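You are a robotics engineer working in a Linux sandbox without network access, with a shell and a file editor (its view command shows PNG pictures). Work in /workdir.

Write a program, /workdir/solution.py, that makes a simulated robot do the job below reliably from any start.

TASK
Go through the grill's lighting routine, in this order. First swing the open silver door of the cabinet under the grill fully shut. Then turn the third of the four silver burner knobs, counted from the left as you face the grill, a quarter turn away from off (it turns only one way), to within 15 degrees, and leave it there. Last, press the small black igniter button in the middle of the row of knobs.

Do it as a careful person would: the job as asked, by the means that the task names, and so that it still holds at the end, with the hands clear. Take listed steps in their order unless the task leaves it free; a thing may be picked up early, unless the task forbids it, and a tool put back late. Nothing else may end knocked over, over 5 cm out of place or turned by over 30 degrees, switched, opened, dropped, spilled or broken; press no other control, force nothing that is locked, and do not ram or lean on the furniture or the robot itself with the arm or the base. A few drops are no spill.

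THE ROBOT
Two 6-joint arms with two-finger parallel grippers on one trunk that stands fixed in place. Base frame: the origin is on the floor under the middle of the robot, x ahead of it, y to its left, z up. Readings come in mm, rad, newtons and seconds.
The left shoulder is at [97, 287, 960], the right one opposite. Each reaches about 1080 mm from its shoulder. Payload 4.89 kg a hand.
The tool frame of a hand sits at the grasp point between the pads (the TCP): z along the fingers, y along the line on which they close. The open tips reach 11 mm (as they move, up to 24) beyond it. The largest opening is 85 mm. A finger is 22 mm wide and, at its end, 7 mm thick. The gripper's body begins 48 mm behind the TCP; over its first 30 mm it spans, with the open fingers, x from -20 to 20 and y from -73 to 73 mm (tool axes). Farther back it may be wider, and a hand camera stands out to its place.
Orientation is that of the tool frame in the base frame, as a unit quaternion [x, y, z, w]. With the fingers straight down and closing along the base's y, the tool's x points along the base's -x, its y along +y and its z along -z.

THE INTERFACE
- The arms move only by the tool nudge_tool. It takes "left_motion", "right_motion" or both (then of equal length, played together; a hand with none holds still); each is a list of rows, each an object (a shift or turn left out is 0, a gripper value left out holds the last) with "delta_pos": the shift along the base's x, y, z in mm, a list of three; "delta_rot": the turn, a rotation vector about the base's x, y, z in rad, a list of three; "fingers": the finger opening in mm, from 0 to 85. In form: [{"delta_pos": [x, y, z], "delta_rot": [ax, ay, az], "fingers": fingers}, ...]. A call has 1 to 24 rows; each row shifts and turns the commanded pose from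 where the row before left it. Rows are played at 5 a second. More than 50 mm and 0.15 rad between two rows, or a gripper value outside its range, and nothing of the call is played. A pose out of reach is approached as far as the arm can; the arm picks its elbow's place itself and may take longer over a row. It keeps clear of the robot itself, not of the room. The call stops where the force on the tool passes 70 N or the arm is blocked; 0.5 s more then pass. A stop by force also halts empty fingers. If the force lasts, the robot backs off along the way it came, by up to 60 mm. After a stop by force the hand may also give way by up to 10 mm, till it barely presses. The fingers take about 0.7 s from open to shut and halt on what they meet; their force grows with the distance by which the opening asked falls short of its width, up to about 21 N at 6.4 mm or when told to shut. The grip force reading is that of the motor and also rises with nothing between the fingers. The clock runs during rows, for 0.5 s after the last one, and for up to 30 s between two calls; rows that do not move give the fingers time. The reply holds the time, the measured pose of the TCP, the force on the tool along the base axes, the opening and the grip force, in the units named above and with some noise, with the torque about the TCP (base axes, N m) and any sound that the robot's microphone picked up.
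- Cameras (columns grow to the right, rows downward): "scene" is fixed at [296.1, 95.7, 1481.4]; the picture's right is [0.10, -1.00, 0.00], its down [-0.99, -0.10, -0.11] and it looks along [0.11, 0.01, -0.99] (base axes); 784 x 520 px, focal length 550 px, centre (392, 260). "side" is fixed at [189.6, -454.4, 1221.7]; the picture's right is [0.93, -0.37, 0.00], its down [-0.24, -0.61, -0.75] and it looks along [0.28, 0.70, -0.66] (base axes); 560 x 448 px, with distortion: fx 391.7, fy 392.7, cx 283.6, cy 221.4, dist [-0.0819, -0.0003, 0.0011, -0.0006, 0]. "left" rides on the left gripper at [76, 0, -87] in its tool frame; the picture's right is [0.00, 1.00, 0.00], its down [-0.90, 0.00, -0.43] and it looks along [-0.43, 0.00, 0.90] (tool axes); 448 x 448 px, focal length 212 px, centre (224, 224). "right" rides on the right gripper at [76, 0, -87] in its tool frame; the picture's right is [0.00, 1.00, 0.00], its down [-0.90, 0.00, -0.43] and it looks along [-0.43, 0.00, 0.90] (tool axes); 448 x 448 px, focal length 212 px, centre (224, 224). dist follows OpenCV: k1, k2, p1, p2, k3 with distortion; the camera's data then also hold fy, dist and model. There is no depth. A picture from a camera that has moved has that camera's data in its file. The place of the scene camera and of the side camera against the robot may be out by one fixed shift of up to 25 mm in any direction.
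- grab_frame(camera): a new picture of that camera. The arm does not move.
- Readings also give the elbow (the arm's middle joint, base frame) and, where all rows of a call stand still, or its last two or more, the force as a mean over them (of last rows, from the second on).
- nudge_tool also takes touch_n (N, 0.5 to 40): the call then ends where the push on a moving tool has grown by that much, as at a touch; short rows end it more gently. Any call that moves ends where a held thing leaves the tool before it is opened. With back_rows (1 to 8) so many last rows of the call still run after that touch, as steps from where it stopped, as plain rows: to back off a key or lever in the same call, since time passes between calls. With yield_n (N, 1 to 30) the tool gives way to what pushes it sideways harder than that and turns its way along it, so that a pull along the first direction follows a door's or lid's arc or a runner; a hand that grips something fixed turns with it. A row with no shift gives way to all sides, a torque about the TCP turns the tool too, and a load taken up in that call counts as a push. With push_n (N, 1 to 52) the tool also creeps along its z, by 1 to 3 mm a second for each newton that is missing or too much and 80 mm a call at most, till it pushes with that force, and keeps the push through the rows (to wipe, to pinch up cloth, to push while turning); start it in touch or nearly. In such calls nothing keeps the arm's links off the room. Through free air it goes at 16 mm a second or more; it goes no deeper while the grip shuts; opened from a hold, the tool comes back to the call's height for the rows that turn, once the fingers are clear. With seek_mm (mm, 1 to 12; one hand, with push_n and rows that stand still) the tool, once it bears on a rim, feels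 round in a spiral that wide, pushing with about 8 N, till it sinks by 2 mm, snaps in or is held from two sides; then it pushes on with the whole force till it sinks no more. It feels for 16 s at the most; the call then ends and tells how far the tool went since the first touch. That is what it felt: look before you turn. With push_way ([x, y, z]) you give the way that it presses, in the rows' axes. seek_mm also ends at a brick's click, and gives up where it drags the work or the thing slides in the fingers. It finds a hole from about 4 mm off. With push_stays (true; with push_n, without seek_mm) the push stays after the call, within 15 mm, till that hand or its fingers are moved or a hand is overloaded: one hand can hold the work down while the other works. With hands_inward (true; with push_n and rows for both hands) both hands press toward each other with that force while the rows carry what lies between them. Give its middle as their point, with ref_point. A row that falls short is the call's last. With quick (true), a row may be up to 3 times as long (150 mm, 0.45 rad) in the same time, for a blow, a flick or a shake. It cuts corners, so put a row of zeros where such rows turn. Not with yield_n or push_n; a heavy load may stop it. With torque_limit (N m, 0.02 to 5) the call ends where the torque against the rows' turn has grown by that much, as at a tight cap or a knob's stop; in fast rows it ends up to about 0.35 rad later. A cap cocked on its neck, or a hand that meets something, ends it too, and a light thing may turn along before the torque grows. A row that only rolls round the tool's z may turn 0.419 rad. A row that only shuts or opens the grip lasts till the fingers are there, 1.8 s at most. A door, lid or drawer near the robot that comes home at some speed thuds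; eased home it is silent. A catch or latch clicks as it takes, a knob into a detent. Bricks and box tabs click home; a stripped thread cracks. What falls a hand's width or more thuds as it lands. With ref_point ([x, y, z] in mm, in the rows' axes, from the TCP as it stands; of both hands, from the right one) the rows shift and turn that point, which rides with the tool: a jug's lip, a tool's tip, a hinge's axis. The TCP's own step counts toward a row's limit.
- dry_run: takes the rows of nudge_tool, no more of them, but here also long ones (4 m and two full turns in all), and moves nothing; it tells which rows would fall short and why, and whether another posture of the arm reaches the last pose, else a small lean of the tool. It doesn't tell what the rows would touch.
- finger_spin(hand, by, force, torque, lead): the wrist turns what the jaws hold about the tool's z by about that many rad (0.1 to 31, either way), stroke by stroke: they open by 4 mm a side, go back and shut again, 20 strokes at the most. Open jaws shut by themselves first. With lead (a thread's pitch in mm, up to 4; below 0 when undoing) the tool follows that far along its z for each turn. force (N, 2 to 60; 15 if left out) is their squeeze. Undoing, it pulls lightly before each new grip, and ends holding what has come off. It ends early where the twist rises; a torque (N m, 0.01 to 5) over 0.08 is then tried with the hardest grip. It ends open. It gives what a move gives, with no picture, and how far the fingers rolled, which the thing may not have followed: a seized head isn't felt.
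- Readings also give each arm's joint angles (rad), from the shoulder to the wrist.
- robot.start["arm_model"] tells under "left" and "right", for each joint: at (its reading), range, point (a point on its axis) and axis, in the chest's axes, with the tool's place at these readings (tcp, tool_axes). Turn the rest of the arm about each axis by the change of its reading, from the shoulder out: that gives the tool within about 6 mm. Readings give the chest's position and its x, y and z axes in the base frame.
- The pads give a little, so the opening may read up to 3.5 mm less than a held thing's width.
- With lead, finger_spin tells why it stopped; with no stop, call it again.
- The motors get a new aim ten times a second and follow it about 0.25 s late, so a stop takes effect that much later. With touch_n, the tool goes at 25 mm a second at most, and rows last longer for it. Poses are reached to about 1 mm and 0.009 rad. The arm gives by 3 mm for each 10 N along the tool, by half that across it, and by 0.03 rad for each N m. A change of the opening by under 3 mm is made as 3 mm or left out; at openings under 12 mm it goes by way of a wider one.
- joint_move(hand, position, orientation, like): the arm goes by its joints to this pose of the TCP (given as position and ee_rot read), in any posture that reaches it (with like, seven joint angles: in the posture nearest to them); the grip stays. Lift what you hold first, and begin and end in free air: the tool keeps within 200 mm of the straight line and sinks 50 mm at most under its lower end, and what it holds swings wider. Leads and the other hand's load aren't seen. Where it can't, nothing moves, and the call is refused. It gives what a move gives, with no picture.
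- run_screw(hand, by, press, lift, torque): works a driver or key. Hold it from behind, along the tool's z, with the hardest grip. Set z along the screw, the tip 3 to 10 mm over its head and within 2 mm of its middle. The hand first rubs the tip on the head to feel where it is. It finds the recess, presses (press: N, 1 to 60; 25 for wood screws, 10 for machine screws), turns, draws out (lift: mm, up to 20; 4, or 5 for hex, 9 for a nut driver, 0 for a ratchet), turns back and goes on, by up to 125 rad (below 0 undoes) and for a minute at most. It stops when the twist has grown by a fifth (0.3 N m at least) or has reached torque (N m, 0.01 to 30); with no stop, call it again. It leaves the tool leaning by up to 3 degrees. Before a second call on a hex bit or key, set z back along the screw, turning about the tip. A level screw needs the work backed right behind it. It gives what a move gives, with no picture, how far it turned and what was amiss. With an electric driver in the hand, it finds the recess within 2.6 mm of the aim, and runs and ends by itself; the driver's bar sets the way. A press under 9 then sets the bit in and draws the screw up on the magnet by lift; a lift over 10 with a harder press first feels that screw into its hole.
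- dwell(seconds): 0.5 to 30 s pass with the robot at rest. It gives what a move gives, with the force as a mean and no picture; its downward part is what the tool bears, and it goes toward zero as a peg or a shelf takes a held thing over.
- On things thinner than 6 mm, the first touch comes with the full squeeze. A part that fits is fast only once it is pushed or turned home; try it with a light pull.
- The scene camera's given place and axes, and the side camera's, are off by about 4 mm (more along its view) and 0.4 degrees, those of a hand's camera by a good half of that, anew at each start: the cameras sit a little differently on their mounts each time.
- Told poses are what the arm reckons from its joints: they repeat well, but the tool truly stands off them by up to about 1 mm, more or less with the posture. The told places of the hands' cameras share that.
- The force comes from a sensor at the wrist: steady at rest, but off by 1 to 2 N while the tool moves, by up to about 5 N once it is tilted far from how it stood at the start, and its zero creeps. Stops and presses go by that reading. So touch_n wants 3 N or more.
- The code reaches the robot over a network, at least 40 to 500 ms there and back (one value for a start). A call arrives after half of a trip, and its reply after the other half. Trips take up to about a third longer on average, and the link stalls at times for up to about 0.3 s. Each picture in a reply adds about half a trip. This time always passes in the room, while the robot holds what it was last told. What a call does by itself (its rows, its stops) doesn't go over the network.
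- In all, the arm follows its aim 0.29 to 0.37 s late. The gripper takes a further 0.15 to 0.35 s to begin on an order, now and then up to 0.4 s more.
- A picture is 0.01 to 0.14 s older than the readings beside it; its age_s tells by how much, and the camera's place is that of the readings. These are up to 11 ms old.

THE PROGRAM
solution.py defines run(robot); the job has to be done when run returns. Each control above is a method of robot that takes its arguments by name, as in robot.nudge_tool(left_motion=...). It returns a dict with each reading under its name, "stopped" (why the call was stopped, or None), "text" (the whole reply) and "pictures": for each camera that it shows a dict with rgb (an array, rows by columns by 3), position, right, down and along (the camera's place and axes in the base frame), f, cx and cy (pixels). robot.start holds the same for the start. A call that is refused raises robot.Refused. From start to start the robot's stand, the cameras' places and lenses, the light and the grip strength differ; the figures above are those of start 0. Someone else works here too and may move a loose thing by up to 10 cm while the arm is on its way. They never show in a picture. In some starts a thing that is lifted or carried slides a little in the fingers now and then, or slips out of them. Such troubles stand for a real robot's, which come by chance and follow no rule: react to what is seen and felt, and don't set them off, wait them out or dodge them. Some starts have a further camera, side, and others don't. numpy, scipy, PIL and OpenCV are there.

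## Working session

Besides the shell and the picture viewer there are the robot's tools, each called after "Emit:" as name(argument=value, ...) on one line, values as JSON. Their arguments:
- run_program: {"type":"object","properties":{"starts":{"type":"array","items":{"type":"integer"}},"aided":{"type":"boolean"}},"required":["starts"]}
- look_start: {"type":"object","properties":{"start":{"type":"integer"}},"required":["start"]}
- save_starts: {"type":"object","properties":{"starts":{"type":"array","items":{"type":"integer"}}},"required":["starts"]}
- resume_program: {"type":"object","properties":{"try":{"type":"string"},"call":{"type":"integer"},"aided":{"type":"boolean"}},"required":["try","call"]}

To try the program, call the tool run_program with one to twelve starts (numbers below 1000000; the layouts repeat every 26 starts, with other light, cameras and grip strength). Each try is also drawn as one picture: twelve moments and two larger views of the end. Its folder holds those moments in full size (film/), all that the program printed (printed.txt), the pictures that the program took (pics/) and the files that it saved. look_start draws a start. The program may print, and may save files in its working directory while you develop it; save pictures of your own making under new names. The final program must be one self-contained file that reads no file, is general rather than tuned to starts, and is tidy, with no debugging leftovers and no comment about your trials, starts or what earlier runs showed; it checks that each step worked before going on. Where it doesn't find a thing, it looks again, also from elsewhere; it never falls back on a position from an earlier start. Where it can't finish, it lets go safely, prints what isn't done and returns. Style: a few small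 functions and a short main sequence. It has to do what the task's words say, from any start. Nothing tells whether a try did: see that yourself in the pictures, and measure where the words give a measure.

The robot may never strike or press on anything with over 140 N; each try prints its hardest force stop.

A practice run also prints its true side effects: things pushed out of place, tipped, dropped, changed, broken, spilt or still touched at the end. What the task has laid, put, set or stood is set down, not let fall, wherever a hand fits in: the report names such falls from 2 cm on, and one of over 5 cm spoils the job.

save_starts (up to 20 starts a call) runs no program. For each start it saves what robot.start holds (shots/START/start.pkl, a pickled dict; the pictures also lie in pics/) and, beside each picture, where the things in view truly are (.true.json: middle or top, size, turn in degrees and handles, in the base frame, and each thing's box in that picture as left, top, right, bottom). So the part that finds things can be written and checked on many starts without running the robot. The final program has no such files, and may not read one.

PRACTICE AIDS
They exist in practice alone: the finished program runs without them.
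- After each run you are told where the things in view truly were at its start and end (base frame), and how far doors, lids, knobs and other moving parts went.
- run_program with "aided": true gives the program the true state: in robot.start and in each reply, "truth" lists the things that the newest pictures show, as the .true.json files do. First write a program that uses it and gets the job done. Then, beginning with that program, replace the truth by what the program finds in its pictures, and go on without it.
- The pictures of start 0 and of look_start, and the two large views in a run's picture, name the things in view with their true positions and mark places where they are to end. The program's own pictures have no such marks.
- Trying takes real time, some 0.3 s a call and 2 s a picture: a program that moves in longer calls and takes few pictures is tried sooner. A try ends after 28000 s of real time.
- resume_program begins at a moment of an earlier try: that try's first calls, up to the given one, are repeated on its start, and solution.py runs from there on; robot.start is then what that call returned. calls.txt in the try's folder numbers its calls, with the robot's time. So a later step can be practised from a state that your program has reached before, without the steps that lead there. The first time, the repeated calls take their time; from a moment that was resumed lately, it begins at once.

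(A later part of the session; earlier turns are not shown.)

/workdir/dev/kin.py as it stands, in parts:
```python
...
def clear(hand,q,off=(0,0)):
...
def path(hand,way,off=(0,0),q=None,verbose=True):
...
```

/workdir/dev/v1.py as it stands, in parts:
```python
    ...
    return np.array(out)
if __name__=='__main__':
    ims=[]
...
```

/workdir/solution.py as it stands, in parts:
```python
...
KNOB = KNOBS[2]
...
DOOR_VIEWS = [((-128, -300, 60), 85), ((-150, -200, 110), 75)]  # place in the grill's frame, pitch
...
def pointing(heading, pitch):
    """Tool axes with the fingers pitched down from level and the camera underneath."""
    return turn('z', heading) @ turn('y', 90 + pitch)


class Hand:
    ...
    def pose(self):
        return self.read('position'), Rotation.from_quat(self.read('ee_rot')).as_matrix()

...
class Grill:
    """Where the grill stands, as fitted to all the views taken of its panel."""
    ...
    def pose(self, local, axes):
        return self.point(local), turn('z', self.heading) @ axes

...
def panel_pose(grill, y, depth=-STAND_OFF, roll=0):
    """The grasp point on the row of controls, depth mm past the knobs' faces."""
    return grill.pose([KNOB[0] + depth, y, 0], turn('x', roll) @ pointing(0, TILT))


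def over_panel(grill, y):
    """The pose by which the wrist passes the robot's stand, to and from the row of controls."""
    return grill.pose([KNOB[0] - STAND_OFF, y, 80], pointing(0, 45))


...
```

```bash
cd /workdir && cat -n solution.py
```

```text
     1	"""Grill lighting routine: shut the cabinet door, turn the third knob, press the igniter.
     2	
     3	The right hand does the work and its camera does the looking. The grill is found by the
     4	orange marks on its control panel. Lengths are in mm, angles in degrees, forces in N.
     5	"""
     6	import cv2
     7	import numpy as np
     8	from scipy import ndimage
     9	from scipy.optimize import least_squares
    10	from scipy.spatial.transform import Rotation
    11	
    12	# The grill's build, in its own frame: the origin is on the panel behind the igniter,
    13	# x points into the grill, y to the left and z up.
    14	KNOBS = np.array([[-42.5, y, 0] for y in (258, 108, -108, -258)])  # faces, from the left
    15	KNOB = KNOBS[2]
    16	KNOB_WIDTH = 49
    17	POINTER_RADIUS = 13.4
    18	ROUND_A_KNOB = np.array([[0, 0, POINTER_RADIUS], [42.5, -46, 36], [42.5, 45.4, -8]])
    19	MARKS = (KNOBS[:, None] + ROUND_A_KNOB).reshape(-1, 3)  # pointers, numerals and HI dots
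    20	IGNITER = np.array([-25.0, 0, 0])
    21	HINGE = np.array([56.0, -300, -196])  # at the door's top
    22	DOOR_THICKNESS = 18
    23	
    24	# The hand.
    25	TIP_EDGE = np.array([-11, 0, 24])  # leading edge of the shut fingertips, in the tool frame
    26	OPEN, SHUT = 85, 0
    27	TRAVEL_HEIGHT = 1000
    28	LOOKOUTS = [((420, 200, 930), 0, 50), ((420, -30, 930), 10, 50), ((520, -150, 970), 0, 55),
    29	            ((520, 250, 970), 10, 55), ((380, 50, 1000), 0, 70)]  # place, heading, pitch
    30	DOOR_VIEWS = [((-128, -300, 60), 85), ((-150, -200, 110), 75)]  # place in the grill's frame, pitch
    31	STAND_OFF = 32  # of the grasp point from the knobs' faces
    32	TILT = 12  # a level hand would bring the wrist too near the robot's own stand
    33	ATTEMPTS = 3
    34	
    35	
    36	class Failed(Exception):
    37	    """A step could not be done."""
    38	
    39	
    40	def turn(axis, degrees):
    41	    return Rotation.from_euler(axis, degrees, degrees=True).as_matrix()
    42	
    43	
    44	def pointing(heading, pitch):
    45	    """Tool axes with the fingers pitched down from level and the camera underneath."""
    46	    return turn('z', heading) @ turn('y', 90 + pitch)
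    47	
    48	
    49	class Hand:
    50	    """One arm, moved through poses (position, axes) in the base frame."""
    51	
    52	    def __init__(self, robot, side):
    53	        self.robot, self.side, self.reply = robot, side, robot.start
    54	        self.target = self.pose()
    55	        self.clicked = False
    56	
    57	    def read(self, name):
    58	        return np.array(self.reply[f'{self.side}_{name}'])
    59	
    60	    def pose(self):
    61	        return self.read('position'), Rotation.from_quat(self.read('ee_rot')).as_matrix()
    62	
    63	    def rows_to(self, pose, step):
    64	        shift = np.subtract(pose[0], self.target[0])
    65	        swing = Rotation.from_matrix(pose[1] @ self.target[1].T).as_rotvec()
    66	        count = int(max(np.linalg.norm(shift) / step, np.linalg.norm(swing) / 0.12)) + 1
    67	        self.target = np.array(pose[0], float), pose[1]
    68	        return [{'delta_pos': (shift / count).tolist(), 'delta_rot': (swing / count).tolist()}] * count
    69	
    70	    def push(self, poses, step=35, fingers=None, **limits):
    71	        """Head through the poses, step mm a row. Returns whether something stopped the hand."""
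    72	        rows = [row for pose in poses for row in self.rows_to(pose, step)]
    73	        if fingers is not None:
    74	            rows = [dict(row, fingers=fingers) for row in rows]
    75	        for first in range(0, len(rows), 24):
    76	            self.reply = self.robot.nudge_tool(**{f'{self.side}_motion': rows[first:first + 24]}, **limits)
    77	            self.clicked |= 'click' in str(self.reply.get('heard'))
    78	            if self.reply['stopped']:
    79	                self.target = self.pose()
    80	                return True
    81	        return False
    82	
    83	    def move(self, poses, **options):
    84	        """Go through free air and make sure of arriving."""
    85	        for way in poses, poses[-1:]:
    86	            if self.push(way, **options):
    87	                raise Failed(f"the {self.side} hand met something: {self.reply['stopped']}")
    88	            position, axes = self.pose()
    89	            miss = np.linalg.norm(position - self.target[0])
    90	            if miss < 3 and Rotation.from_matrix(axes @ self.target[1].T).magnitude() < 0.03:
    91	                return
    92	            self.target = position, axes
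    93	            if miss > 15:
    94	                break
    95	        raise Failed(f'the {self.side} hand fell short of {np.round(poses[-1][0])}')
    96	
    97	    def grip(self, opening):
    98	        self.push([self.target], fingers=opening)
    99	        return float(self.read('opening'))
   100	
   101	    def look(self):
   102	        return self.robot.grab_frame(camera=self.side)['pictures'][self.side]
   103	
   104	
   105	def orangeness(rgb):
   106	    """How much more orange each pixel is than its surroundings."""
   107	    red, green, blue = cv2.split(cv2.GaussianBlur(rgb.astype(np.float32), (0, 0), 1))
   108	    return cv2.morphologyEx(np.minimum(red - green, green - blue), cv2.MORPH_TOPHAT, np.ones((11, 11)))
   109	
   110	
   111	def orange_spots(rgb):
   112	    """The pixel centres of the clearest small orange spots, the strongest first."""
   113	    orange = orangeness(rgb)
   114	    peaks = np.argwhere((orange == ndimage.maximum_filter(orange, 5)) & (orange > 8))
   115	    taken = np.zeros(orange.shape, bool)
   116	    spots, strengths = [], []
   117	    for row, column in peaks[np.argsort(-orange[tuple(peaks.T)])][:80]:
   118	        labels = ndimage.label(orange > orange[row, column] / 2)[0]
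   119	        blob = labels == labels[row, column]
   120	        if blob.sum() < 300 and not taken[blob].any():
   121	            spots.append(np.add(ndimage.center_of_mass(blob * orange)[::-1], 0.5))
   122	            strengths.append(orange[row, column])
   123	        taken |= blob
   124	    clear = np.array(strengths) > 0.45 * min(strengths[:3], default=0)
   125	    return np.reshape(spots, (-1, 2))[clear][:24]
   126	
   127	
   128	def project(view, points, mount=np.zeros(6)):
   129	    """Pixels of base-frame points; mount is the camera's small shift and turn off its told pose."""
   130	    axes = np.array([view['right'], view['down'], view['along']])
   131	    seen = ((points - view['position']) @ axes.T - mount[:3]) @ Rotation.from_rotvec(mount[3:]).as_matrix()
   132	    return view['f'] * seen[..., :2] / np.maximum(seen[..., 2:], 1) + [view['cx'], view['cy']]
   133	
   134	
   135	def sample(image, pixels):
   136	    """The image's values at the pixels, zero outside it."""
   137	    return ndimage.map_coordinates(image, [pixels[..., 1] - 0.5, pixels[..., 0] - 0.5], order=1)
   138	
   139	
   140	class Grill:
   141	    """Where the grill stands, as fitted to all the views taken of its panel."""
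   142	
   143	    def __init__(self):
   144	        self.views = []
   145	        self.origin, self.heading, self.mount = None, None, np.zeros(6)
   146	
   147	    def point(self, local):
   148	        return self.origin + np.asarray(local) @ turn('z', self.heading).T
   149	
   150	    def pose(self, local, axes):
   151	        return self.point(local), turn('z', self.heading) @ axes
   152	
   153	    def local(self, point):
   154	        return (point - self.origin) @ turn('z', self.heading)
   155	
   156	    def pixels(self, view, local):
   157	        return project(view, self.point(local), self.mount)
   158	
   159	    def add(self, view):
   160	        self.views.append(dict(view, spots=orange_spots(view['rgb'])))
   161	
   162	    def search(self):
   163	        """Try each spot as each mark, at each depth and heading; keep what meets most spots."""
   164	        view = max(self.views, key=lambda view: len(view['spots']))
   165	        slopes = (view['spots'] - [view['cx'], view['cy']]) / view['f']
   166	        rays = view['along'] + slopes @ np.array([view['right'], view['down']])
   167	        places = (view['position'] + np.arange(140, 620, 6)[:, None, None] * rays).reshape(-1, 3)
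   168	        nearness = []
   169	        for view in self.views:
   170	            empty = np.ones(view['rgb'].shape[:2], bool)
   171	            empty[tuple(view['spots'].astype(int).T[::-1])] = False
   172	            nearness.append(np.exp(-(ndimage.distance_transform_edt(empty) / 5) ** 2))
   173	        best = -1
   174	        for heading in range(-24, 25, 3):
   175	            marks = MARKS @ turn('z', heading).T
   176	            origins = (places[:, None] - marks).reshape(-1, 3)
   177	            score = sum(sample(near, project(view, origins[:, None] + marks)).sum(1)
   178	                        for view, near in zip(self.views, nearness))
   179	            if score.max(initial=-1) > best:
   180	                best, self.origin, self.heading = score.max(), origins[score.argmax()], heading
   181	        return best > 0
   182	
   183	    def matches(self, view, gate):
   184	        """The numbers of the marks that have a spot within gate pixels, and those spots."""
   185	        gaps = np.linalg.norm(self.pixels(view, MARKS)[:, None] - view['spots'], axis=2)
   186	        numbers = np.flatnonzero((gaps < gate).any(1))
   187	        return numbers, view['spots'][(gaps[numbers] < gate).argmax(1)] if len(numbers) else np.zeros((0, 2))
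   188	
   189	    def fit(self):
   190	        """Refine the grill's place and the camera's mounting. Returns the marks met in each view."""
   191	        def misfit(values):
   192	            self.origin, self.heading, self.mount = values[:3], values[3], values[4:]
   193	            errors = [(self.pixels(view, MARKS[numbers]) - spots).ravel() / 0.4
   194	                      for view, (numbers, spots) in zip(self.views, pairs)]
   195	            return np.concatenate(errors + [self.mount / [1.5, 1.5, 3, 0.003, 0.003, 0.003]])
   196	
   197	        for gate in 9, 5, 2.5:
   198	            pairs = [self.matches(view, gate) for view in self.views]
   199	            start = np.r_[self.origin, self.heading, self.mount]
   200	            misfit(least_squares(misfit, start, loss='soft_l1', x_scale=[1] * 7 + [0.003] * 3).x)
   201	        return [self.matches(view, 2)[0] for view in self.views]
   202	
   203	    def door_angle(self, view):
   204	        """How far the door stands open, from the two edges of its top; None if they don't show."""
   205	        angles = np.arange(-4, 120, 0.5)
   206	        across = np.array([-12, -6, 6, 12]) * DOOR_THICKNESS / 18
   207	        strip = np.array([[[side, radius, 0] for radius in range(70, 280, 3)] for side in across])
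   208	        pixels = self.pixels(view, HINGE + np.array([strip @ turn('z', angle).T for angle in angles]))
   209	        colours = np.stack([sample(np.sqrt(view['rgb'][..., c].astype(float)), pixels) for c in range(3)], -1)
   210	        steps = np.linalg.norm(colours[:, [0, 3]] - colours[:, [1, 2]], axis=-1)
   211	        score = np.percentile(steps, 35, axis=2).sum(1)
   212	        return angles[score.argmax()] if score.max() > 2.5 * np.median(score) else None
   213	
   214	    def knob_angle(self, view):
   215	        """How far the third knob is turned from off, by its pointer; None if that doesn't show."""
   216	        angles = np.arange(-60, 240)
   217	        line = np.array([[0, 0, radius] for radius in range(9, 18)])
   218	        pixels = self.pixels(view, KNOB + np.array([line @ turn('x', -angle).T for angle in angles]))
   219	        score = sample(orangeness(view['rgb']), pixels).mean(1)
   220	        return np.average(angles, weights=score > score.max() / 2) if score.max() > 15 else None
   221	
   222	
   223	def raise_hands(left, right):
   224	    """Lift both hands off the grill and park the left one aside."""
   225	    down = pointing(0, 90)
   226	    for hand in left, right:
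   227	        hand.move([([*hand.pose()[0][:2], TRAVEL_HEIGHT], down)])
   228	    left.move([([420, 500, TRAVEL_HEIGHT], down)])
   229	
   230	
   231	def find_grill(hand, grill):
   232	    """Look from one place after another till two views agree on a panel with all four knobs."""
   233	    for place, heading, pitch in LOOKOUTS:
   234	        hand.move([(place, pointing(heading, pitch))])
   235	        grill.add(hand.look())
   236	        if len(grill.views) > 1 and grill.search():
   237	            met = grill.fit()
   238	            marks = np.unique(np.concatenate(met))
   239	            knobs = np.unique(marks // len(ROUND_A_KNOB))
   240	            if len(marks) >= 8 and len(knobs) == len(KNOBS) and sorted(map(len, met))[-2] >= 4:
   241	                return
   242	    raise Failed("the grill's panel was not found")
   243	
   244	
   245	def see_door(hand, grill):
   246	    """The door's angle as seen from above, or None."""
   247	    for place, pitch in DOOR_VIEWS:
   248	        hand.move([grill.pose(place, pointing(0, pitch))], fingers=OPEN)
   249	        grill.add(hand.look())
   250	        grill.fit()
   251	        angle = grill.door_angle(grill.views[-1])
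   252	        if angle is not None:
   253	            return angle
   254	    return None
   255	
   256	
   257	def door_pose(grill, angle, gap=0, height=-37):
   258	    """The fingertips gap mm off the outer face of the door at this angle, above its handle."""
   259	    axes = pointing(angle, 35 + angle / 4.5)
   260	    tip = HINGE + turn('z', angle) @ [-DOOR_THICKNESS / 2 - gap, 230, height]
   261	    return grill.pose(tip - axes @ TIP_EDGE, axes)
   262	
   263	
   264	def swing_door(hand, grill, angle):
   265	    """Push the door along its arc and ease it home. Returns whether it was felt to be home."""
   266	    gap = np.interp(angle, [0, 60], [110, 50])
   267	    above = door_pose(grill, angle, gap, 120)
   268	    hand.move([above, door_pose(grill, angle, gap, 40)], fingers=SHUT)
   269	    if hand.push([door_pose(grill, angle, gap)], step=5, touch_n=10):
   270	        hand.move([above])
   271	        return False
   272	    hand.move([door_pose(grill, angle, 15)])
   273	    if hand.push([door_pose(grill, along) for along in np.arange(angle, 7, -3)], step=7):
   274	        hand.move([(hand.target[0] - 40 * hand.target[1][:, 2], hand.target[1])])
   275	        hand.move([(hand.target[0] + [0, 0, 60], hand.target[1])])
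   276	        return False
   277	    for force in 12, 40:
   278	        met = hand.push([door_pose(grill, 0, -25)], step=2, touch_n=force)
   279	        position, axes = hand.pose()
   280	        short_by = HINGE[0] - DOOR_THICKNESS / 2 - grill.local(position + axes @ TIP_EDGE)[0]
   281	        if short_by < 2:
   282	            break
   283	    hand.move([door_pose(grill, 0, 120)])
   284	    return met and -10 < short_by < 2
   285	
   286	
   287	def shut_door(hand, grill):
   288	    angle = see_door(hand, grill)
   289	    for _ in range(ATTEMPTS):
   290	        if angle is None:
   291	            raise Failed('the door was not seen')
   292	        home = swing_door(hand, grill, max(angle, 0))
   293	        angle = see_door(hand, grill)
   294	        if home and (angle is None or angle < 3):
   295	            return
   296	    raise Failed('the door would not stay shut')
   297	
   298	
   299	def panel_pose(grill, y, depth=-STAND_OFF, roll=0):
   300	    """The grasp point on the row of controls, depth mm past the knobs' faces."""
   301	    return grill.pose([KNOB[0] + depth, y, 0], turn('x', roll) @ pointing(0, TILT))
   302	
   303	
   304	def over_panel(grill, y):
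   305	    """The pose by which the wrist passes the robot's stand, to and from the row of controls."""
   306	    return grill.pose([KNOB[0] - STAND_OFF, y, 80], pointing(0, 45))
   307	
   308	
   309	def see_knob(hand, grill):
   310	    """The third knob's angle as seen from close by."""
   311	    for roll in 0, 30, -30:
   312	        hand.move([panel_pose(grill, KNOB[1], roll=roll)])
   313	        angle = grill.knob_angle(hand.look())
   314	        if angle is not None:
   315	            return angle
   316	    raise Failed("the third knob's pointer was not seen")
   317	
   318	
   319	def twist_knob(hand, grill, degrees):
   320	    """Grip the third knob, turn it anticlockwise about its own axis and let go."""
   321	    rolls = np.linspace(degrees / 2, -degrees / 2, 19)
   322	    hand.move([panel_pose(grill, KNOB[1], roll=rolls[0])])
   323	    blocked = hand.push([panel_pose(grill, KNOB[1], 2, rolls[0])], step=5, touch_n=8)
   324	    if not blocked and abs(hand.grip(SHUT) - KNOB_WIDTH) < 6:
   325	        hand.push([panel_pose(grill, KNOB[1], 2, roll) for roll in rolls], torque_limit=1.5)
   326	    if hand.grip(OPEN) < OPEN - 10:
   327	        raise Failed('the fingers did not let go of the knob')
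   328	    position, axes = hand.target
   329	    hand.move([(grill.point([KNOB[0] - STAND_OFF, *grill.local(position)[1:]]), axes)])
   330	
   331	
   332	def turn_knob(hand, grill):
   333	    hand.move([over_panel(grill, KNOB[1]), panel_pose(grill, KNOB[1])])
   334	    for roll in -45, 45:
   335	        hand.move([panel_pose(grill, KNOB[1], roll=roll)])
   336	        grill.add(hand.look())
   337	    grill.fit()
   338	    angle = see_knob(hand, grill)
   339	    for _ in range(ATTEMPTS):
   340	        twist_knob(hand, grill, 90 - angle)
   341	        angle = see_knob(hand, grill)
   342	        if abs(angle - 90) < 7:
   343	            return
   344	    if abs(angle - 90) > 12:
   345	        raise Failed(f'the third knob stands at {angle:.0f} degrees')
   346	
   347	
   348	def press_igniter(hand, grill):
   349	    """Press the button with the shut fingertips, harder if it does not click."""
   350	    for force in 25, 40, 40:
   351	        hand.move([panel_pose(grill, IGNITER[1])], fingers=OPEN)
   352	        grill.add(hand.look())
   353	        grill.fit()
   354	        hand.grip(SHUT)
   355	        hand.clicked = False
   356	        axes = pointing(0, TILT)
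   357	        hand.push([grill.pose(IGNITER + [30, 0, 6] - axes @ TIP_EDGE, axes)], step=2, touch_n=force)
   358	        hand.move([panel_pose(grill, IGNITER[1])])
   359	        if hand.clicked:
   360	            return
   361	    raise Failed('the igniter did not click')
   362	
   363	
   364	def stand_clear(hand, grill):
   365	    """Take the hand away and look whether the door and the knob still stand as they were left."""
   366	    hand.move([over_panel(grill, -50), grill.pose([-128, -108, 170], pointing(0, 55))], fingers=OPEN)
   367	    view = hand.look()
   368	    door, knob = grill.door_angle(view), grill.knob_angle(view)
   369	    if door is not None and door > 4:
   370	        raise Failed(f'the door has come open by {door:.0f} degrees')
   371	    if knob is not None and abs(knob - 90) > 15:
   372	        raise Failed(f'the third knob has moved to {knob:.0f} degrees')
   373	
   374	
   375	def let_go(hand):
   376	    """Open the fingers and draw back along them."""
   377	    try:
   378	        if hand.read('opening') > 10:
   379	            hand.grip(OPEN)
   380	        position, axes = hand.target
   381	        hand.push([(position - 50 * axes[:, 2], axes)], step=5, touch_n=15)
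   382	    except hand.robot.Refused as refusal:
   383	        print(f'Could not draw back: {refusal}')
   384	
   385	
   386	def run(robot):
   387	    left, right, grill = Hand(robot, 'left'), Hand(robot, 'right'), Grill()
   388	    to_do = [find_grill, shut_door, turn_knob, press_igniter, stand_clear]
   389	    try:
   390	        raise_hands(left, right)
   391	        while to_do:
   392	            to_do[0](right, grill)
   393	            to_do.pop(0)
   394	        print('Done: the door is shut, the third knob is at a quarter turn and the igniter was pressed.')
   395	    except (Failed, robot.Refused) as trouble:
   396	        let_go(right)
   397	        print(f"Stopped: {trouble}. Not done: {', '.join(step.__name__.replace('_', ' ') for step in to_do)}.")
```

```bash
cd /workdir && ls dev runs && cat dev/p7.py && cat dev/kin.py && cat dev/aided.py
```

```text
dev:
a.png
aided.py
b.png
base.py
g2.py
geo.py
kin.py
m0.png
m1.png
m2.png
mont.py
p1.py
p2.py
p3.py
p4.py
p5.py
p6.py
p7.py
show.py
summ.py
t1.py
up.py
v1.py
v2.py

runs:
003_start0
004_start0
005_start0
006_start0
007_start3
008_start0
008_start1
008_start10
008_start14
008_start2
008_start4
008_start5
008_start6
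008_start7
008_start9
import sys;sys.path.insert(0,'/workdir')
from solution import *
import kin
for off in [(0,0),(0,-50),(100,-100)]:
    g=Grill();g.origin=np.array([552+off[0],250+off[1],748.]);g.heading=0
    W=[('look',(np.array(p,float),pointing(h,t))) for p,h,t in LOOKOUTS]
    dv=[('dv',g.pose(p,pointing(0,t))) for p,t in DOOR_VIEWS]
    def door(a):
        gap=np.interp(a,[0,60],[110,50])
        return [('above%d'%a,door_pose(g,a,gap,120)),('low',door_pose(g,a,gap))]+[('sw',door_pose(g,b)) for b in np.linspace(a,0,4)]+[('back',door_pose(g,0,120))]
    W+=dv+door(93)+dv[:1]+door(5)+dv[:1]+door(45)+dv[:1]+door(115)+dv[:1]+[('over',over_panel(g,-108)),('pp',panel_pose(g,-108)),('r',panel_pose(g,-108,roll=-45)),('r',panel_pose(g,-108,roll=45)),('b',panel_pose(g,0)),('over',over_panel(g,-50)),('end',g.pose([-128,-108,170],pointing(0,55)))]
    q=kin.path('right',[(np.array([600,-100,1000.]),pointing(0,90))],off,verbose=False)
    import io,contextlib
    print(off)
    for n,w in W:
        b=io.StringIO()
        with contextlib.redirect_stdout(b): q=kin.path('right',[w],off,q)
        t=b.getvalue();d=eval(t[t.index('{'):]);lim=float(t.split('lim')[1].split()[0])
        d={k:v for k,v in d.items() if v[0]<32}
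        if d or lim<.15: print('  ',n,np.round(w[0]),lim,d)
import pickle,numpy as np
from scipy.spatial.transform import Rotation as Rot
D=pickle.load(open('/workdir/shots/0/start.pkl','rb'))
AM=D['arm_model']
def fk(hand,q):
    m=AM[hand];R=np.eye(3);t=np.array([0,0,960.]);pts=[];axs=[]
    for i in range(7):
        p=np.array(m['point'][i]);a=np.array(m['axis'][i])
        pts.append(R@p+t);axs.append(R@a)
        if i==2: continue
        Ri=Rot.from_rotvec(a/np.linalg.norm(a)*(q[i]-m['at'][i])).as_matrix()
        t=t+R@(p-Ri@p);R=R@Ri
    return R@np.array(m['tcp'])+t,R@np.array(m['tool_axes']).T,np.array(pts),np.array(axs)
def ik(hand,p,R,q):
    q=np.array(q,float)
    for _ in range(100):
        P,Q,pts,axs=fk(hand,q)
        e=np.r_[(p-P)/300,Rot.from_matrix(R@Q.T).as_rotvec()]
        if np.abs(e).max()<1e-4:break
        J=np.vstack([np.cross(axs,P-pts).T/300,axs.T])
        dq=J.T@np.linalg.solve(J@J.T+1e-4*np.eye(6),e)
        q+=dq*min(1,0.2/np.abs(dq).max())
    return q,np.abs(e).max()
def tool(yaw,pitch,roll=0):
    """fingers point along heading yaw, pitch degrees below level; roll 0: camera underneath"""
    base=np.array([[0,0,1],[0,1,0],[-1,0,0.]])
    return Rot.from_euler('ZYX',[yaw,pitch,roll],degrees=True).as_matrix()@base
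def boxd(P,lo,hi):
    return np.linalg.norm(np.maximum(0,np.maximum(np.array(lo)-P,P-np.array(hi))),axis=-1)
def caps(hand,q):
    P,R,pts,axs=fk(hand,q)
    s=1 if hand=='right' else -1
    n=axs[1]*s
    W=P-R[:,2]*242;a5=(W-pts[5])/100
    return {'upper':(pts[1],pts[3]+n*131,55),'elbow':(pts[3]-n*10,pts[3]+n*150,58),'fore':(pts[3],pts[4],40),'w1':(pts[4]-n*15,pts[5],40),'w2':(pts[5]-a5*15,W,40),
      'w3':(W-R[:,2]*15,P-R[:,2]*100,40),'knuckle':(P+R@[0,-55,-63],P+R@[0,55,-63],22),'tips':(P+R@[0,-45,5],P+R@[0,45,5],12),'cam':(P+R@[76,0,-87],P+R@[76,0,-100],25)}
def clear(hand,q,off=(0,0)):
    o=np.array([*off,0])
    B={'plate':([-200,-560,770],[163,560,797]),'ped':([-80,-80,0],[80,80,800]),
       'panel':(o+[552,-115,675],o+[700,615,825]),'knobs':(o+[509,-33,723],o+[552,533,773]),'box':(o+[590,-130,560],o+[1100,630,897]),
       'shelf':(o+[610,-480,840],o+[1100,-100,900])}
    out={}
    for k,(a,b,r) in caps(hand,q).items():
        S=a+np.linspace(0,1,30)[:,None]*(b-a)
        for n,(lo,hi) in B.items():
            d=boxd(S,lo,hi).min()-r
            if n not in out or d<out[n][0]: out[n]=(int(d),k)
    return out
def path(hand,way,off=(0,0),q=None,verbose=True):
    q=np.array(AM[hand]['at']) if q is None else q
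    for p,R in way:
        P,Q,_,_=fk(hand,q);rv=Rot.from_matrix(R@Q.T).as_rotvec();worst={};mx=0;me=0
        n=max(3,int(np.linalg.norm(p-P)/25),int(np.linalg.norm(rv)/.07))
        for s in np.linspace(0,1,n+1)[1:]:
            q2,e=ik(hand,P+s*(np.array(p)-P),Rot.from_rotvec(rv*s).as_matrix()@Q,q);mx=max(mx,np.abs(q2-q).max());q=q2;me=max(me,e)
            for k,v in clear(hand,q,off).items():
                if k not in worst or v[0]<worst[k][0]: worst[k]=v
        rg=np.array(AM[hand]['range'])
        lim=np.delete(np.minimum(q-rg[:,0],rg[:,1]-q),2).min()
        if verbose: print(np.round(p),np.round(q,2),'lim %.2f step %.2f err %.3f'%(lim,mx,me),{k:v for k,v in worst.items() if v[0]<90})
    return q
import pickle
import numpy as np
from scipy.spatial.transform import Rotation as Rot

def turn(axis,deg): return Rot.from_euler(axis,deg,degrees=True).as_matrix()
def aim(yaw,pitch): return turn('z',yaw)@turn('y',90+pitch)
class Failed(Exception): pass
class Hand:
    def __init__(s,robot,side):
        s.robot,s.side,s.reply=robot,side,robot.start
        s.target=s.pose()
    def read(s,n): return np.array(s.reply[s.side+'_'+n])
    def pose(s): return s.read('position'),Rot.from_quat(s.read('ee_rot')).as_matrix()
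    def play(s,poses,step=35,swing=.12,fingers=None,**kw):
        rows=[]
        for p,R in poses:
            d=np.array(p,float)-s.target[0];rv=Rot.from_matrix(R@s.target[1].T).as_rotvec()
            n=int(max(1,np.ceil(np.linalg.norm(d)/step),np.ceil(np.linalg.norm(rv)/swing)))
            row={'delta_pos':(d/n).tolist(),'delta_rot':(rv/n).tolist()}
            if fingers is not None: row['fingers']=fingers
            rows+=[row]*n;s.target=np.array(p,float),R
        for i in range(0,len(rows),24):
            r=s.reply=s.robot.nudge_tool(**{s.side+'_motion':rows[i:i+24]},**kw)
            tr=r['truth'];tr=tr['things'] if isinstance(tr,dict) else tr
            print(np.round(p).tolist(),'->',s.read('position').tolist(),'re %.3f'%Rot.from_matrix(R@s.pose()[1].T).magnitude(),'F',r[s.side+'_wrist_force'],'T',r[s.side+'_torque'],'o',r[s.side+'_opening'],r[s.side+'_finger_force'],'t',r['time_s'],r['stopped'],{k:r[k] for k in r if not k.startswith(('left','right','chest','time','stopped','text','truth','pictures'))},[t['now'] for t in tr if t['name'] in ('right cabinet door','third burner knob','igniter button')],file=open('log.txt','a'))
            if r['stopped']:
                s.target=s.pose();return False
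        return True
    def move(s,poses,**kw):
        ok=s.play(poses,**kw);p,R=s.pose()
        if not ok or np.linalg.norm(p-s.target[0])>4 or Rot.from_matrix(R@s.target[1].T).magnitude()>.03: raise Failed('short')
    def look(s,tag):
        pic=s.robot.grab_frame(camera=s.side)['pictures'][s.side];SHOTS.append((tag,pic,s.pose()));pickle.dump(SHOTS,open('shots.pkl','wb'))
SHOTS=[]
def run(robot):
    SHOTS.clear()
    tr=robot.start['truth'];tr=tr['things'] if isinstance(tr,dict) else tr
    T={t['name']:t for t in tr};K=np.array(T['third burner knob']['pivot']);G=K+[0,108,0];H=G+[64,-300,-196]
    pickle.dump(G,open('G.pkl','wb'))
    def dp(a,gap=0,dz=-37,r=230):
        R=aim(a,35+20*a/90)
        return H+turn('z',a)@[-9-gap,r,dz]-R@[-11,0,24],R
    def kp(x,roll,tilt=12): return K+[x,0,0],turn('x',roll)@aim(0,tilt)
    L,R=Hand(robot,'left'),Hand(robot,'right')
    L.move([([*L.pose()[0][:2],1000],aim(0,90)),([420,500,1000],aim(0,90))])
    R.move([([*R.pose()[0][:2],1000],aim(0,90)),([420,200,930],aim(0,50))]);R.look('s1')
    R.move([([420,-30,930],aim(10,50))]);R.look('s2')
    R.move([(G+[-120,-300,60],aim(0,85))]);R.look('door')
    R.move([dp(93,50,120),dp(93,50,40)],fingers=0)
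    R.move([dp(93,50)],touch_n=10,step=5)
    R.move([dp(93,15)])
    R.play([dp(a) for a in range(93,6,-3)],step=7)
    R.play([dp(0,-12)],step=2,touch_n=12)
    R.move([dp(0,100)],fingers=85);R.look('shut')
    R.move([kp(-70,0)]);R.look('k0')
    R.move([kp(-70,-45)],swing=.14);R.look('k1')
    R.move([kp(-70,45)],swing=.14);R.look('k2')
    R.move([kp(-38,45,10)],touch_n=8,step=5)
    R.play([R.target],fingers=0);R.look('grip')
    for a in (30,0,-30,-45):
        R.play([kp(-38,b,10) for b in range(a+(25 if a==0 or a==-30 else 10),a-1,-5)],swing=.1)
    R.play([R.target],fingers=85)
    R.move([kp(-70,-45)]);R.look('k3')
    R.move([kp(-70,0)]);R.look('k4')
    R.move([(G+[-70,0,0],aim(0,8))]);R.look('b')
    R.play([R.target],fingers=0)
    R.play([(G+[-30,0,0],aim(0,8))],touch_n=4,step=2.5)
    for i in range(12):
        R.play([(R.target[0]+[2,0,0],R.target[1])])
        if R.read('wrist_force')[0]<-45: break
    R.move([(G+[-70,0,0],aim(0,8))])
    R.move([(G+[-70,-50,90],aim(0,30)),(G+[-120,-100,170],aim(0,55))],fingers=85);R.look('end')
```

```bash
cd /workdir/dev && cat > p8.py <<'EOF'
import sys;sys.path.insert(0,'/workdir')
from solution import *
import kin,io,contextlib
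def run_path(W,off,q):
    out=[]
    for n,w in W:
        b=io.StringIO()
        with contextlib.redirect_stdout(b): q=kin.path('right',[w],off,q)
        t=b.getvalue();d=eval(t[t.index('{'):]);lim=float(t.split('lim')[1].split()[0])
        out.append((n,np.round(w[0]).tolist(),lim,{k:v for k,v in d.items() if v[0]<45}))
    return q,out
if __name__=='__main__':
  off=(0,0)
  g=Grill();g.origin=np.array([552+off[0],250+off[1],748.]);g.heading=0
  q0=kin.path('right',[(np.array([600,-100,1000.]),pointing(0,90))],off,verbose=False)
  q0,_=run_path([('dv',g.pose(DOOR_VIEWS[0][0],pointing(0,85)))],off,q0)
  print('static map: plate clearance at x=477,y=142 by z offset and pitch')
  q1,_=run_path([('o',over_panel(g,-108)),('p',panel_pose(g,-108))],off,q0)
  for dz in (170,120,80,40,0,-40,-80,-150,-230):
    row=[]
    for p in (12,20,30,40,50,60,75):
        q=kin.path('right',[g.pose([KNOB[0]-32,-108,dz],pointing(0,p))],off,q1,verbose=False)
        c=kin.clear('right',q,off)
        row.append('%4d/%4d'%(c['plate'][0],min(v[0] for k,v in c.items() if k not in('plate','ped'))))
    print(dz,' '.join(row))
EOF
python p8.py; cat ../runs/008_start0/log.txt | cut -c1-220
```

```text
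static map: plate clearance at x=477,y=142 by z offset and pitch
170   45/  97   81/  97  108/  97  108/  98  108/  98  108/  99  108/ 100
120   17/  69   39/  69   87/  69  108/  69  108/  69  108/  69  108/  70
80   15/  48   15/  47   53/  47  102/  46  108/  46  108/  46  108/  46
40   21/  18   12/  17   27/  17   70/  18  108/  18  108/  18  108/  19
0   23/  14   21/  14   19/  15   45/  15   88/  16  108/  17  108/  18
-40   23/  19   32/  19   22/  20   34/  21   66/  21  108/  22  108/  24
-80   39/  50   34/  50   41/  51   35/  52   56/  50   90/  41  108/  17
-150   76/  92   71/  93   61/  94   69/  83   64/  67   84/  50  108/  22
-230   -8/ 103   42/ 104   97/ 104  106/ 105  108/ 104  108/  68  108/  20
[420, 500, 1000] -> [419.8, 500.1, 999.8] re 0.003 F [0.1, -0.4, -0.2] T [0.05, 0.01, 0.0] o 85.1 0.1 t 2.3 None {} [93.2, 0.0, -0.0]
[420, 200, 930] -> [419.4, 200.0, 930.2] re 0.004 F [-1.1, 1.0, 2.9] T [-0.06, 0.13, -0.04] o 85.1 0.1 t 5.7 None {} [93.2, 0.0, -0.0]
[420, -30, 930] -> [419.9, -31.0, 930.2] re 0.006 F [-1.1, 1.4, 2.6] T [-0.18, 0.08, -0.11] o 85.1 0.0 t 8.1 None {} [93.2, 0.0, -0.0]
[424.0, -50.0, 808.0] -> [424.2, -50.5, 808.3] re 0.005 F [-0.1, 0.6, 0.4] T [-0.08, -0.02, 0.01] o 85.1 0.1 t 10.2 None {} [93.2, 0.0, -0.0]
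[383.0, -144.0, 606.0] -> [382.1, -143.2, 604.9] re 0.002 F [0.9, 1.3, 0.5] T [-0.19, 0.11, 0.07] o 0.0 17.3 t 14.8 None {} [93.2, 0.0, -0.0]
[383.0, -144.0, 529.0] -> [382.5, -142.9, 528.5] re 0.003 F [0.5, 1.4, 0.6] T [-0.22, 0.07, 0.04] o 0.0 16.5 t 18.8 None {} [93.2, 0.0, -0.0]
[381.0, -109.0, 529.0] -> [380.8, -108.5, 528.5] re 0.005 F [0.8, 0.7, 0.1] T [-0.08, 0.1, 0.05] o 0.0 16.5 t 19.9 None {} [93.2, 0.0, -0.0]
[538.0, 172.0, 521.0] -> [389.9, 30.6, 526.8] re 0.936 F [-0.3, 0.5, 1.5] T [-0.19, 0.02, -0.06] o 0.0 17.0 t 25.5 None {} [62.1, 0.0, -0.0]
[538.0, 172.0, 521.0] -> [478.0, 142.6, 523.8] re 0.298 F [-1.2, 1.5, 2.5] T [-0.23, 0.12, -0.17] o 0.0 16.8 t 31.1 None {} [26.1, 0.0, -0.0]
[538.0, 172.0, 521.0] -> [537.1, 171.2, 522.5] re 0.006 F [-1.6, 1.7, 3.8] T [-0.19, 0.28, -0.14] o 0.0 16.6 t 34.0 None {} [9.7, 0.0, -0.0]
[585.0, 180.0, 520.0] -> [575.3, 178.3, 522.9] re 0.023 F [-2.6, 1.9, 3.9] T [-0.15, 0.29, -0.15] o 0.0 17.7 t 39.5 stopped in row 24 (right hand): the force on the tool changed by as much as was asked; the commanded pos
[473.0, 180.0, 520.0] -> [473.1, 179.3, 519.8] re 0.014 F [-1.2, 2.0, 3.9] T [-0.12, 0.36, -0.15] o 85.1 0.1 t 40.8 None {} [-0.0, 0.0, -0.0]
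[474.0, 142.0, 748.0] -> [473.6, 141.7, 748.0] re 0.009 F [-1.2, 2.0, 5.4] T [-0.03, 0.67, -0.2] o 85.1 0.1 t 43.2 None {} [-0.0, 0.0, -0.0]
[474.0, 142.0, 748.0] -> [473.2, 142.0, 747.5] re 0.007 F [-1.5, 2.6, 6.2] T [0.1, 0.82, -0.24] o 85.1 0.1 t 45.4 None {} [-0.0, 0.0, -0.0]
[474.0, 142.0, 748.0] -> [473.4, 141.3, 747.6] re 0.014 F [-1.7, 2.5, 5.6] T [-0.13, 0.73, -0.29] o 85.1 0.1 t 49.0 None {} [-0.0, 0.0, -0.0]
[506.0, 142.0, 748.0] -> [505.9, 141.4, 747.7] re 0.011 F [-2.2, 2.8, 5.4] T [-0.13, 0.7, -0.35] o 85.1 0.1 t 51.4 None {} [-0.0, 0.0, -0.0]
[506.0, 142.0, 748.0] -> [505.8, 141.6, 748.3] re 0.009 F [-2.1, 3.7, 5.6] T [-0.08, 1.09, -0.65] o 49.2 20.7 t 53.6 None {} [-0.0, 0.0, -0.0]
[506.0, 142.0, 748.0] -> [505.8, 141.7, 748.4] re 0.011 F [-1.8, 0.7, 6.5] T [0.0, 0.44, 0.12] o 49.2 20.7 t 55.2 None {} [-0.0, 14.8, -0.0]
[506.0, 142.0, 748.0] -> [505.9, 141.8, 748.4] re 0.014 F [-2.0, 4.3, 6.9] T [0.12, 0.78, -0.38] o 49.2 21.1 t 57.2 None {} [-0.0, 44.4, -0.0]
[506.0, 142.0, 748.0] -> [505.9, 142.0, 748.4] re 0.012 F [0.3, 7.3, 6.9] T [0.08, 0.49, -0.55] o 49.2 21.4 t 59.2 None {} [-0.0, 74.3, -0.0]
[506.0, 142.0, 748.0] -> [505.9, 142.0, 748.3] re 0.010 F [-0.1, 7.2, 6.9] T [-0.03, 0.4, -0.37] o 49.2 20.7 t 60.6 None {'heard': 'click'} [-0.0, 89.6, -0.0]
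[506.0, 142.0, 748.0] -> [505.9, 142.0, 748.3] re 0.010 F [-1.2, 1.9, 5.7] T [0.09, 0.75, -0.16] o 85.1 0.1 t 62.6 None {} [-0.0, 89.9, -0.0]
[474.0, 142.0, 748.0] -> [473.9, 140.8, 748.0] re 0.016 F [-1.0, 2.5, 5.4] T [0.1, 0.71, -0.25] o 85.1 0.2 t 63.5 None {} [-0.0, 89.9, -0.0]
[474.0, 142.0, 748.0] -> [474.3, 141.5, 747.8] re 0.014 F [-1.7, 2.2, 6.0] T [-0.03, 0.78, -0.23] o 85.1 0.1 t 66.0 None {} [-0.0, 89.9, -0.0]
[474.0, 250.0, 748.0] -> [473.4, 249.2, 748.0] re 0.011 F [-1.4, 1.8, 6.2] T [0.0, 0.81, -0.17] o 85.1 0.0 t 67.7 None {} [-0.0, 89.9, -0.0]
[474.0, 250.0, 748.0] -> [473.7, 249.1, 748.1] re 0.011 F [-1.4, 2.0, 6.0] T [0.0, 0.79, -0.22] o 0.0 15.5 t 69.9 None {} [-0.0, 89.9, -0.0]
[514.0, 250.0, 748.0] -> [502.2, 249.5, 748.1] re 0.011 F [-2.2, 2.4, 6.4] T [-0.03, 0.84, -0.27] o 0.0 11.2 t 73.3 stopped in row 14 (right hand): the force on the tool changed by as much as was asked; the commanded pos
[504.0, 250.0, 748.0] -> [502.3, 249.5, 748.0] re 0.000 F [-6.3, 1.0, 6.5] T [-0.01, 0.84, -0.29] o 0.0 11.2 t 74.2 None {} [-0.0, 89.9, -0.0]
[506.0, 250.0, 748.0] -> [503.0, 249.5, 748.1] re 0.002 F [-10.2, -0.2, 6.2] T [0.01, 0.76, -0.35] o 0.0 10.8 t 75.2 None {} [-0.0, 89.9, 0.5]
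[508.0, 250.0, 748.0] -> [503.7, 249.5, 748.0] re 0.002 F [-12.1, -1.2, 6.0] T [0.01, 0.74, -0.35] o 0.0 11.6 t 76.2 None {} [-0.0, 89.9, 1.1]
[510.0, 250.0, 748.0] -> [504.3, 249.5, 748.1] re 0.000 F [-15.1, 0.4, 5.8] T [0.01, 0.68, -0.34] o 0.0 11.1 t 77.2 None {} [-0.0, 89.9, 1.6]
[512.0, 250.0, 748.0] -> [505.4, 249.3, 747.8] re 0.003 F [-18.2, -1.0, 6.0] T [0.01, 0.7, -0.33] o 0.0 11.2 t 78.1 None {} [-0.0, 89.9, 2.5]
[514.0, 250.0, 748.0] -> [505.8, 249.5, 748.0] re 0.003 F [-21.1, -1.6, 5.9] T [0.0, 0.65, -0.39] o 0.0 10.8 t 79.1 None {'heard': 'click'} [-0.0, 89.9, 3.2]
[516.0, 250.0, 748.0] -> [506.5, 249.2, 747.9] re 0.004 F [-23.5, -2.2, 6.0] T [0.0, 0.65, -0.45] o 0.0 11.0 t 80.0 None {} [-0.0, 89.9, 3.8]
[518.0, 250.0, 748.0] -> [507.5, 249.5, 747.7] re 0.005 F [-27.1, -3.2, 5.8] T [0.01, 0.58, -0.47] o 0.0 11.3 t 81.0 None {} [-0.0, 89.9, 4.6]
[520.0, 250.0, 748.0] -> [507.9, 249.5, 747.6] re 0.006 F [-31.0, -4.8, 5.9] T [0.01, 0.59, -0.49] o 0.0 11.7 t 82.0 None {} [-0.0, 89.9, 5.0]
[522.0, 250.0, 748.0] -> [508.0, 249.5, 747.6] re 0.007 F [-34.4, -5.6, 6.0] T [0.02, 0.55, -0.53] o 0.0 10.8 t 82.9 None {} [-0.0, 89.9, 5.0]
[524.0, 250.0, 748.0] -> [508.0, 249.5, 747.6] re 0.008 F [-38.7, -4.7, 6.1] T [0.03, 0.55, -0.51] o 0.0 11.3 t 83.9 None {} [-0.0, 89.9, 5.0]
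[526.0, 250.0, 748.0] -> [508.0, 249.5, 747.8] re 0.010 F [-43.7, -6.0, 5.8] T [0.02, 0.47, -0.56] o 0.0 11.3 t 84.9 None {} [-0.0, 89.9, 5.0]
[474.0, 250.0, 748.0] -> [474.1, 249.7, 748.2] re 0.000 F [-0.9, 2.9, 5.9] T [-0.03, 0.78, -0.34] o 0.0 15.9 t 86.0 None {} [-0.0, 89.9, -0.0]
[424.0, 150.0, 918.0] -> [424.6, 150.3, 917.3] re 0.004 F [-1.4, 1.5, 3.0] T [-0.15, 0.08, -0.09] o 84.7 0.1 t 89.3 None {} [-0.0, 89.9, -0.0]
```

```bash
cd /workdir/dev && cat > p9.py <<'EOF'
from p8 import *
off=(0,0)
g=Grill();g.origin=np.array([552+off[0],250+off[1],748.]);g.heading=0
q0=kin.path('right',[(np.array([600,-100,1000.]),pointing(0,90))],off,verbose=False)
q0,_=run_path([('dv',g.pose(DOOR_VIEWS[0][0],pointing(0,85)))],off,q0)
for dx,dz,p in [(-32,80,45),(-32,0,50),(-45,0,60),(-45,-60,50),(-45,-80,55),(-45,-80,60),(-45,-100,60),(-32,-100,50),(-50,-110,60),(-60,-60,60)]:
    q,o=run_path([('o',g.pose([KNOB[0]+dx,-108,dz],pointing(0,p))),('p',panel_pose(g,-108)),('b',panel_pose(g,0)),('o',g.pose([KNOB[0]+dx,0,dz],pointing(0,p))),('end',g.pose([-128,-108,170],pointing(0,55)))],off,q0)
    print(dx,dz,p)
    for x in o: print('    ',x)
EOF
python p9.py
```

```text
-32 80 45
     ('o', [478.0, 142.0, 828.0], 0.79, {})
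     ('p', [478.0, 142.0, 748.0], 0.4, {'plate': (14, 'w2'), 'knobs': (14, 'tips')})
     ('b', [478.0, 250.0, 748.0], 0.33, {'plate': (23, 'w3'), 'knobs': (14, 'tips')})
     ('o', [478.0, 250.0, 828.0], 0.74, {'plate': (14, 'w2'), 'knobs': (14, 'tips')})
     ('end', [424.0, 142.0, 918.0], 0.9, {})
-32 0 50
     ('o', [478.0, 142.0, 748.0], 0.86, {'knobs': (16, 'tips')})
     ('p', [478.0, 142.0, 748.0], 0.4, {'plate': (15, 'w2'), 'knobs': (14, 'tips')})
     ('b', [478.0, 250.0, 748.0], 0.33, {'plate': (23, 'w3'), 'knobs': (14, 'tips')})
     ('o', [478.0, 250.0, 748.0], 0.82, {'plate': (17, 'w2'), 'knobs': (14, 'tips')})
     ('end', [424.0, 142.0, 918.0], 0.9, {'knobs': (23, 'tips')})
-45 0 60
     ('o', [464.0, 142.0, 748.0], 1.0, {'knobs': (30, 'tips')})
     ('p', [478.0, 142.0, 748.0], 0.4, {'plate': (11, 'w2'), 'knobs': (14, 'tips')})
     ('b', [478.0, 250.0, 748.0], 0.33, {'plate': (23, 'w3'), 'knobs': (14, 'tips')})
     ('o', [464.0, 250.0, 748.0], 0.97, {'plate': (14, 'w2'), 'knobs': (15, 'tips')})
     ('end', [424.0, 142.0, 918.0], 0.9, {'knobs': (35, 'tips')})
-45 -60 50
     ('o', [464.0, 142.0, 688.0], 0.85, {'knobs': (40, 'tips')})
     ('p', [478.0, 142.0, 748.0], 0.4, {'plate': (13, 'w2'), 'knobs': (14, 'tips')})
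     ('b', [478.0, 250.0, 748.0], 0.33, {'plate': (23, 'w3'), 'knobs': (14, 'tips')})
     ('o', [464.0, 250.0, 688.0], 0.81, {'plate': (16, 'w2'), 'knobs': (16, 'tips')})
     ('end', [424.0, 142.0, 918.0], 0.9, {'knobs': (36, 'tips')})
-45 -80 55
     ('o', [464.0, 142.0, 668.0], 0.93, {})
     ('p', [478.0, 142.0, 748.0], 0.4, {'plate': (15, 'w2'), 'knobs': (14, 'tips')})
     ('b', [478.0, 250.0, 748.0], 0.33, {'plate': (23, 'w3'), 'knobs': (14, 'tips')})
     ('o', [464.0, 250.0, 668.0], 0.84, {'plate': (17, 'w2'), 'knobs': (16, 'tips')})
     ('end', [424.0, 142.0, 918.0], 0.9, {'knobs': (38, 'tips')})
-45 -80 60
     ('o', [464.0, 142.0, 668.0], 0.98, {})
     ('p', [478.0, 142.0, 748.0], 0.4, {'plate': (15, 'w2'), 'knobs': (14, 'tips')})
     ('b', [478.0, 250.0, 748.0], 0.33, {'plate': (23, 'w3'), 'knobs': (14, 'tips')})
     ('o', [464.0, 250.0, 668.0], 0.86, {'plate': (17, 'w2'), 'knobs': (15, 'tips')})
     ('end', [424.0, 142.0, 918.0], 0.9, {'knobs': (39, 'tips')})
-45 -100 60
     ('o', [464.0, 142.0, 648.0], 0.93, {})
     ('p', [478.0, 142.0, 748.0], 0.4, {'plate': (17, 'w2'), 'knobs': (14, 'tips')})
     ('b', [478.0, 250.0, 748.0], 0.33, {'plate': (23, 'w3'), 'knobs': (14, 'tips')})
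     ('o', [464.0, 250.0, 648.0], 0.82, {'plate': (18, 'w2'), 'knobs': (15, 'tips')})
     ('end', [424.0, 142.0, 918.0], 0.9, {'knobs': (41, 'tips')})
-32 -100 50
     ('o', [478.0, 142.0, 648.0], 0.86, {'knobs': (41, 'tips')})
     ('p', [478.0, 142.0, 748.0], 0.4, {'plate': (23, 'w3'), 'knobs': (14, 'tips')})
     ('b', [478.0, 250.0, 748.0], 0.33, {'plate': (23, 'w3'), 'knobs': (14, 'tips')})
     ('o', [478.0, 250.0, 648.0], 0.76, {'plate': (25, 'w2'), 'knobs': (14, 'tips')})
     ('end', [424.0, 142.0, 918.0], 0.9, {'knobs': (31, 'tips')})
-50 -110 60
     ('o', [460.0, 142.0, 638.0], 0.91, {})
     ('p', [478.0, 142.0, 748.0], 0.4, {'plate': (16, 'w2'), 'knobs': (14, 'tips')})
     ('b', [478.0, 250.0, 748.0], 0.33, {'plate': (23, 'w3'), 'knobs': (14, 'tips')})
     ('o', [460.0, 250.0, 638.0], 0.81, {'plate': (18, 'w2'), 'knobs': (16, 'tips')})
     ('end', [424.0, 142.0, 918.0], 0.9, {})
-60 -60 60
     ('o', [450.0, 142.0, 688.0], 0.99, {})
     ('p', [478.0, 142.0, 748.0], 0.4, {'plate': (9, 'w2'), 'knobs': (14, 'tips')})
     ('b', [478.0, 250.0, 748.0], 0.33, {'plate': (23, 'w3'), 'knobs': (14, 'tips')})
     ('o', [450.0, 250.0, 688.0], 0.91, {'plate': (12, 'w2'), 'knobs': (17, 'tips')})
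     ('end', [424.0, 142.0, 918.0], 0.9, {})
```

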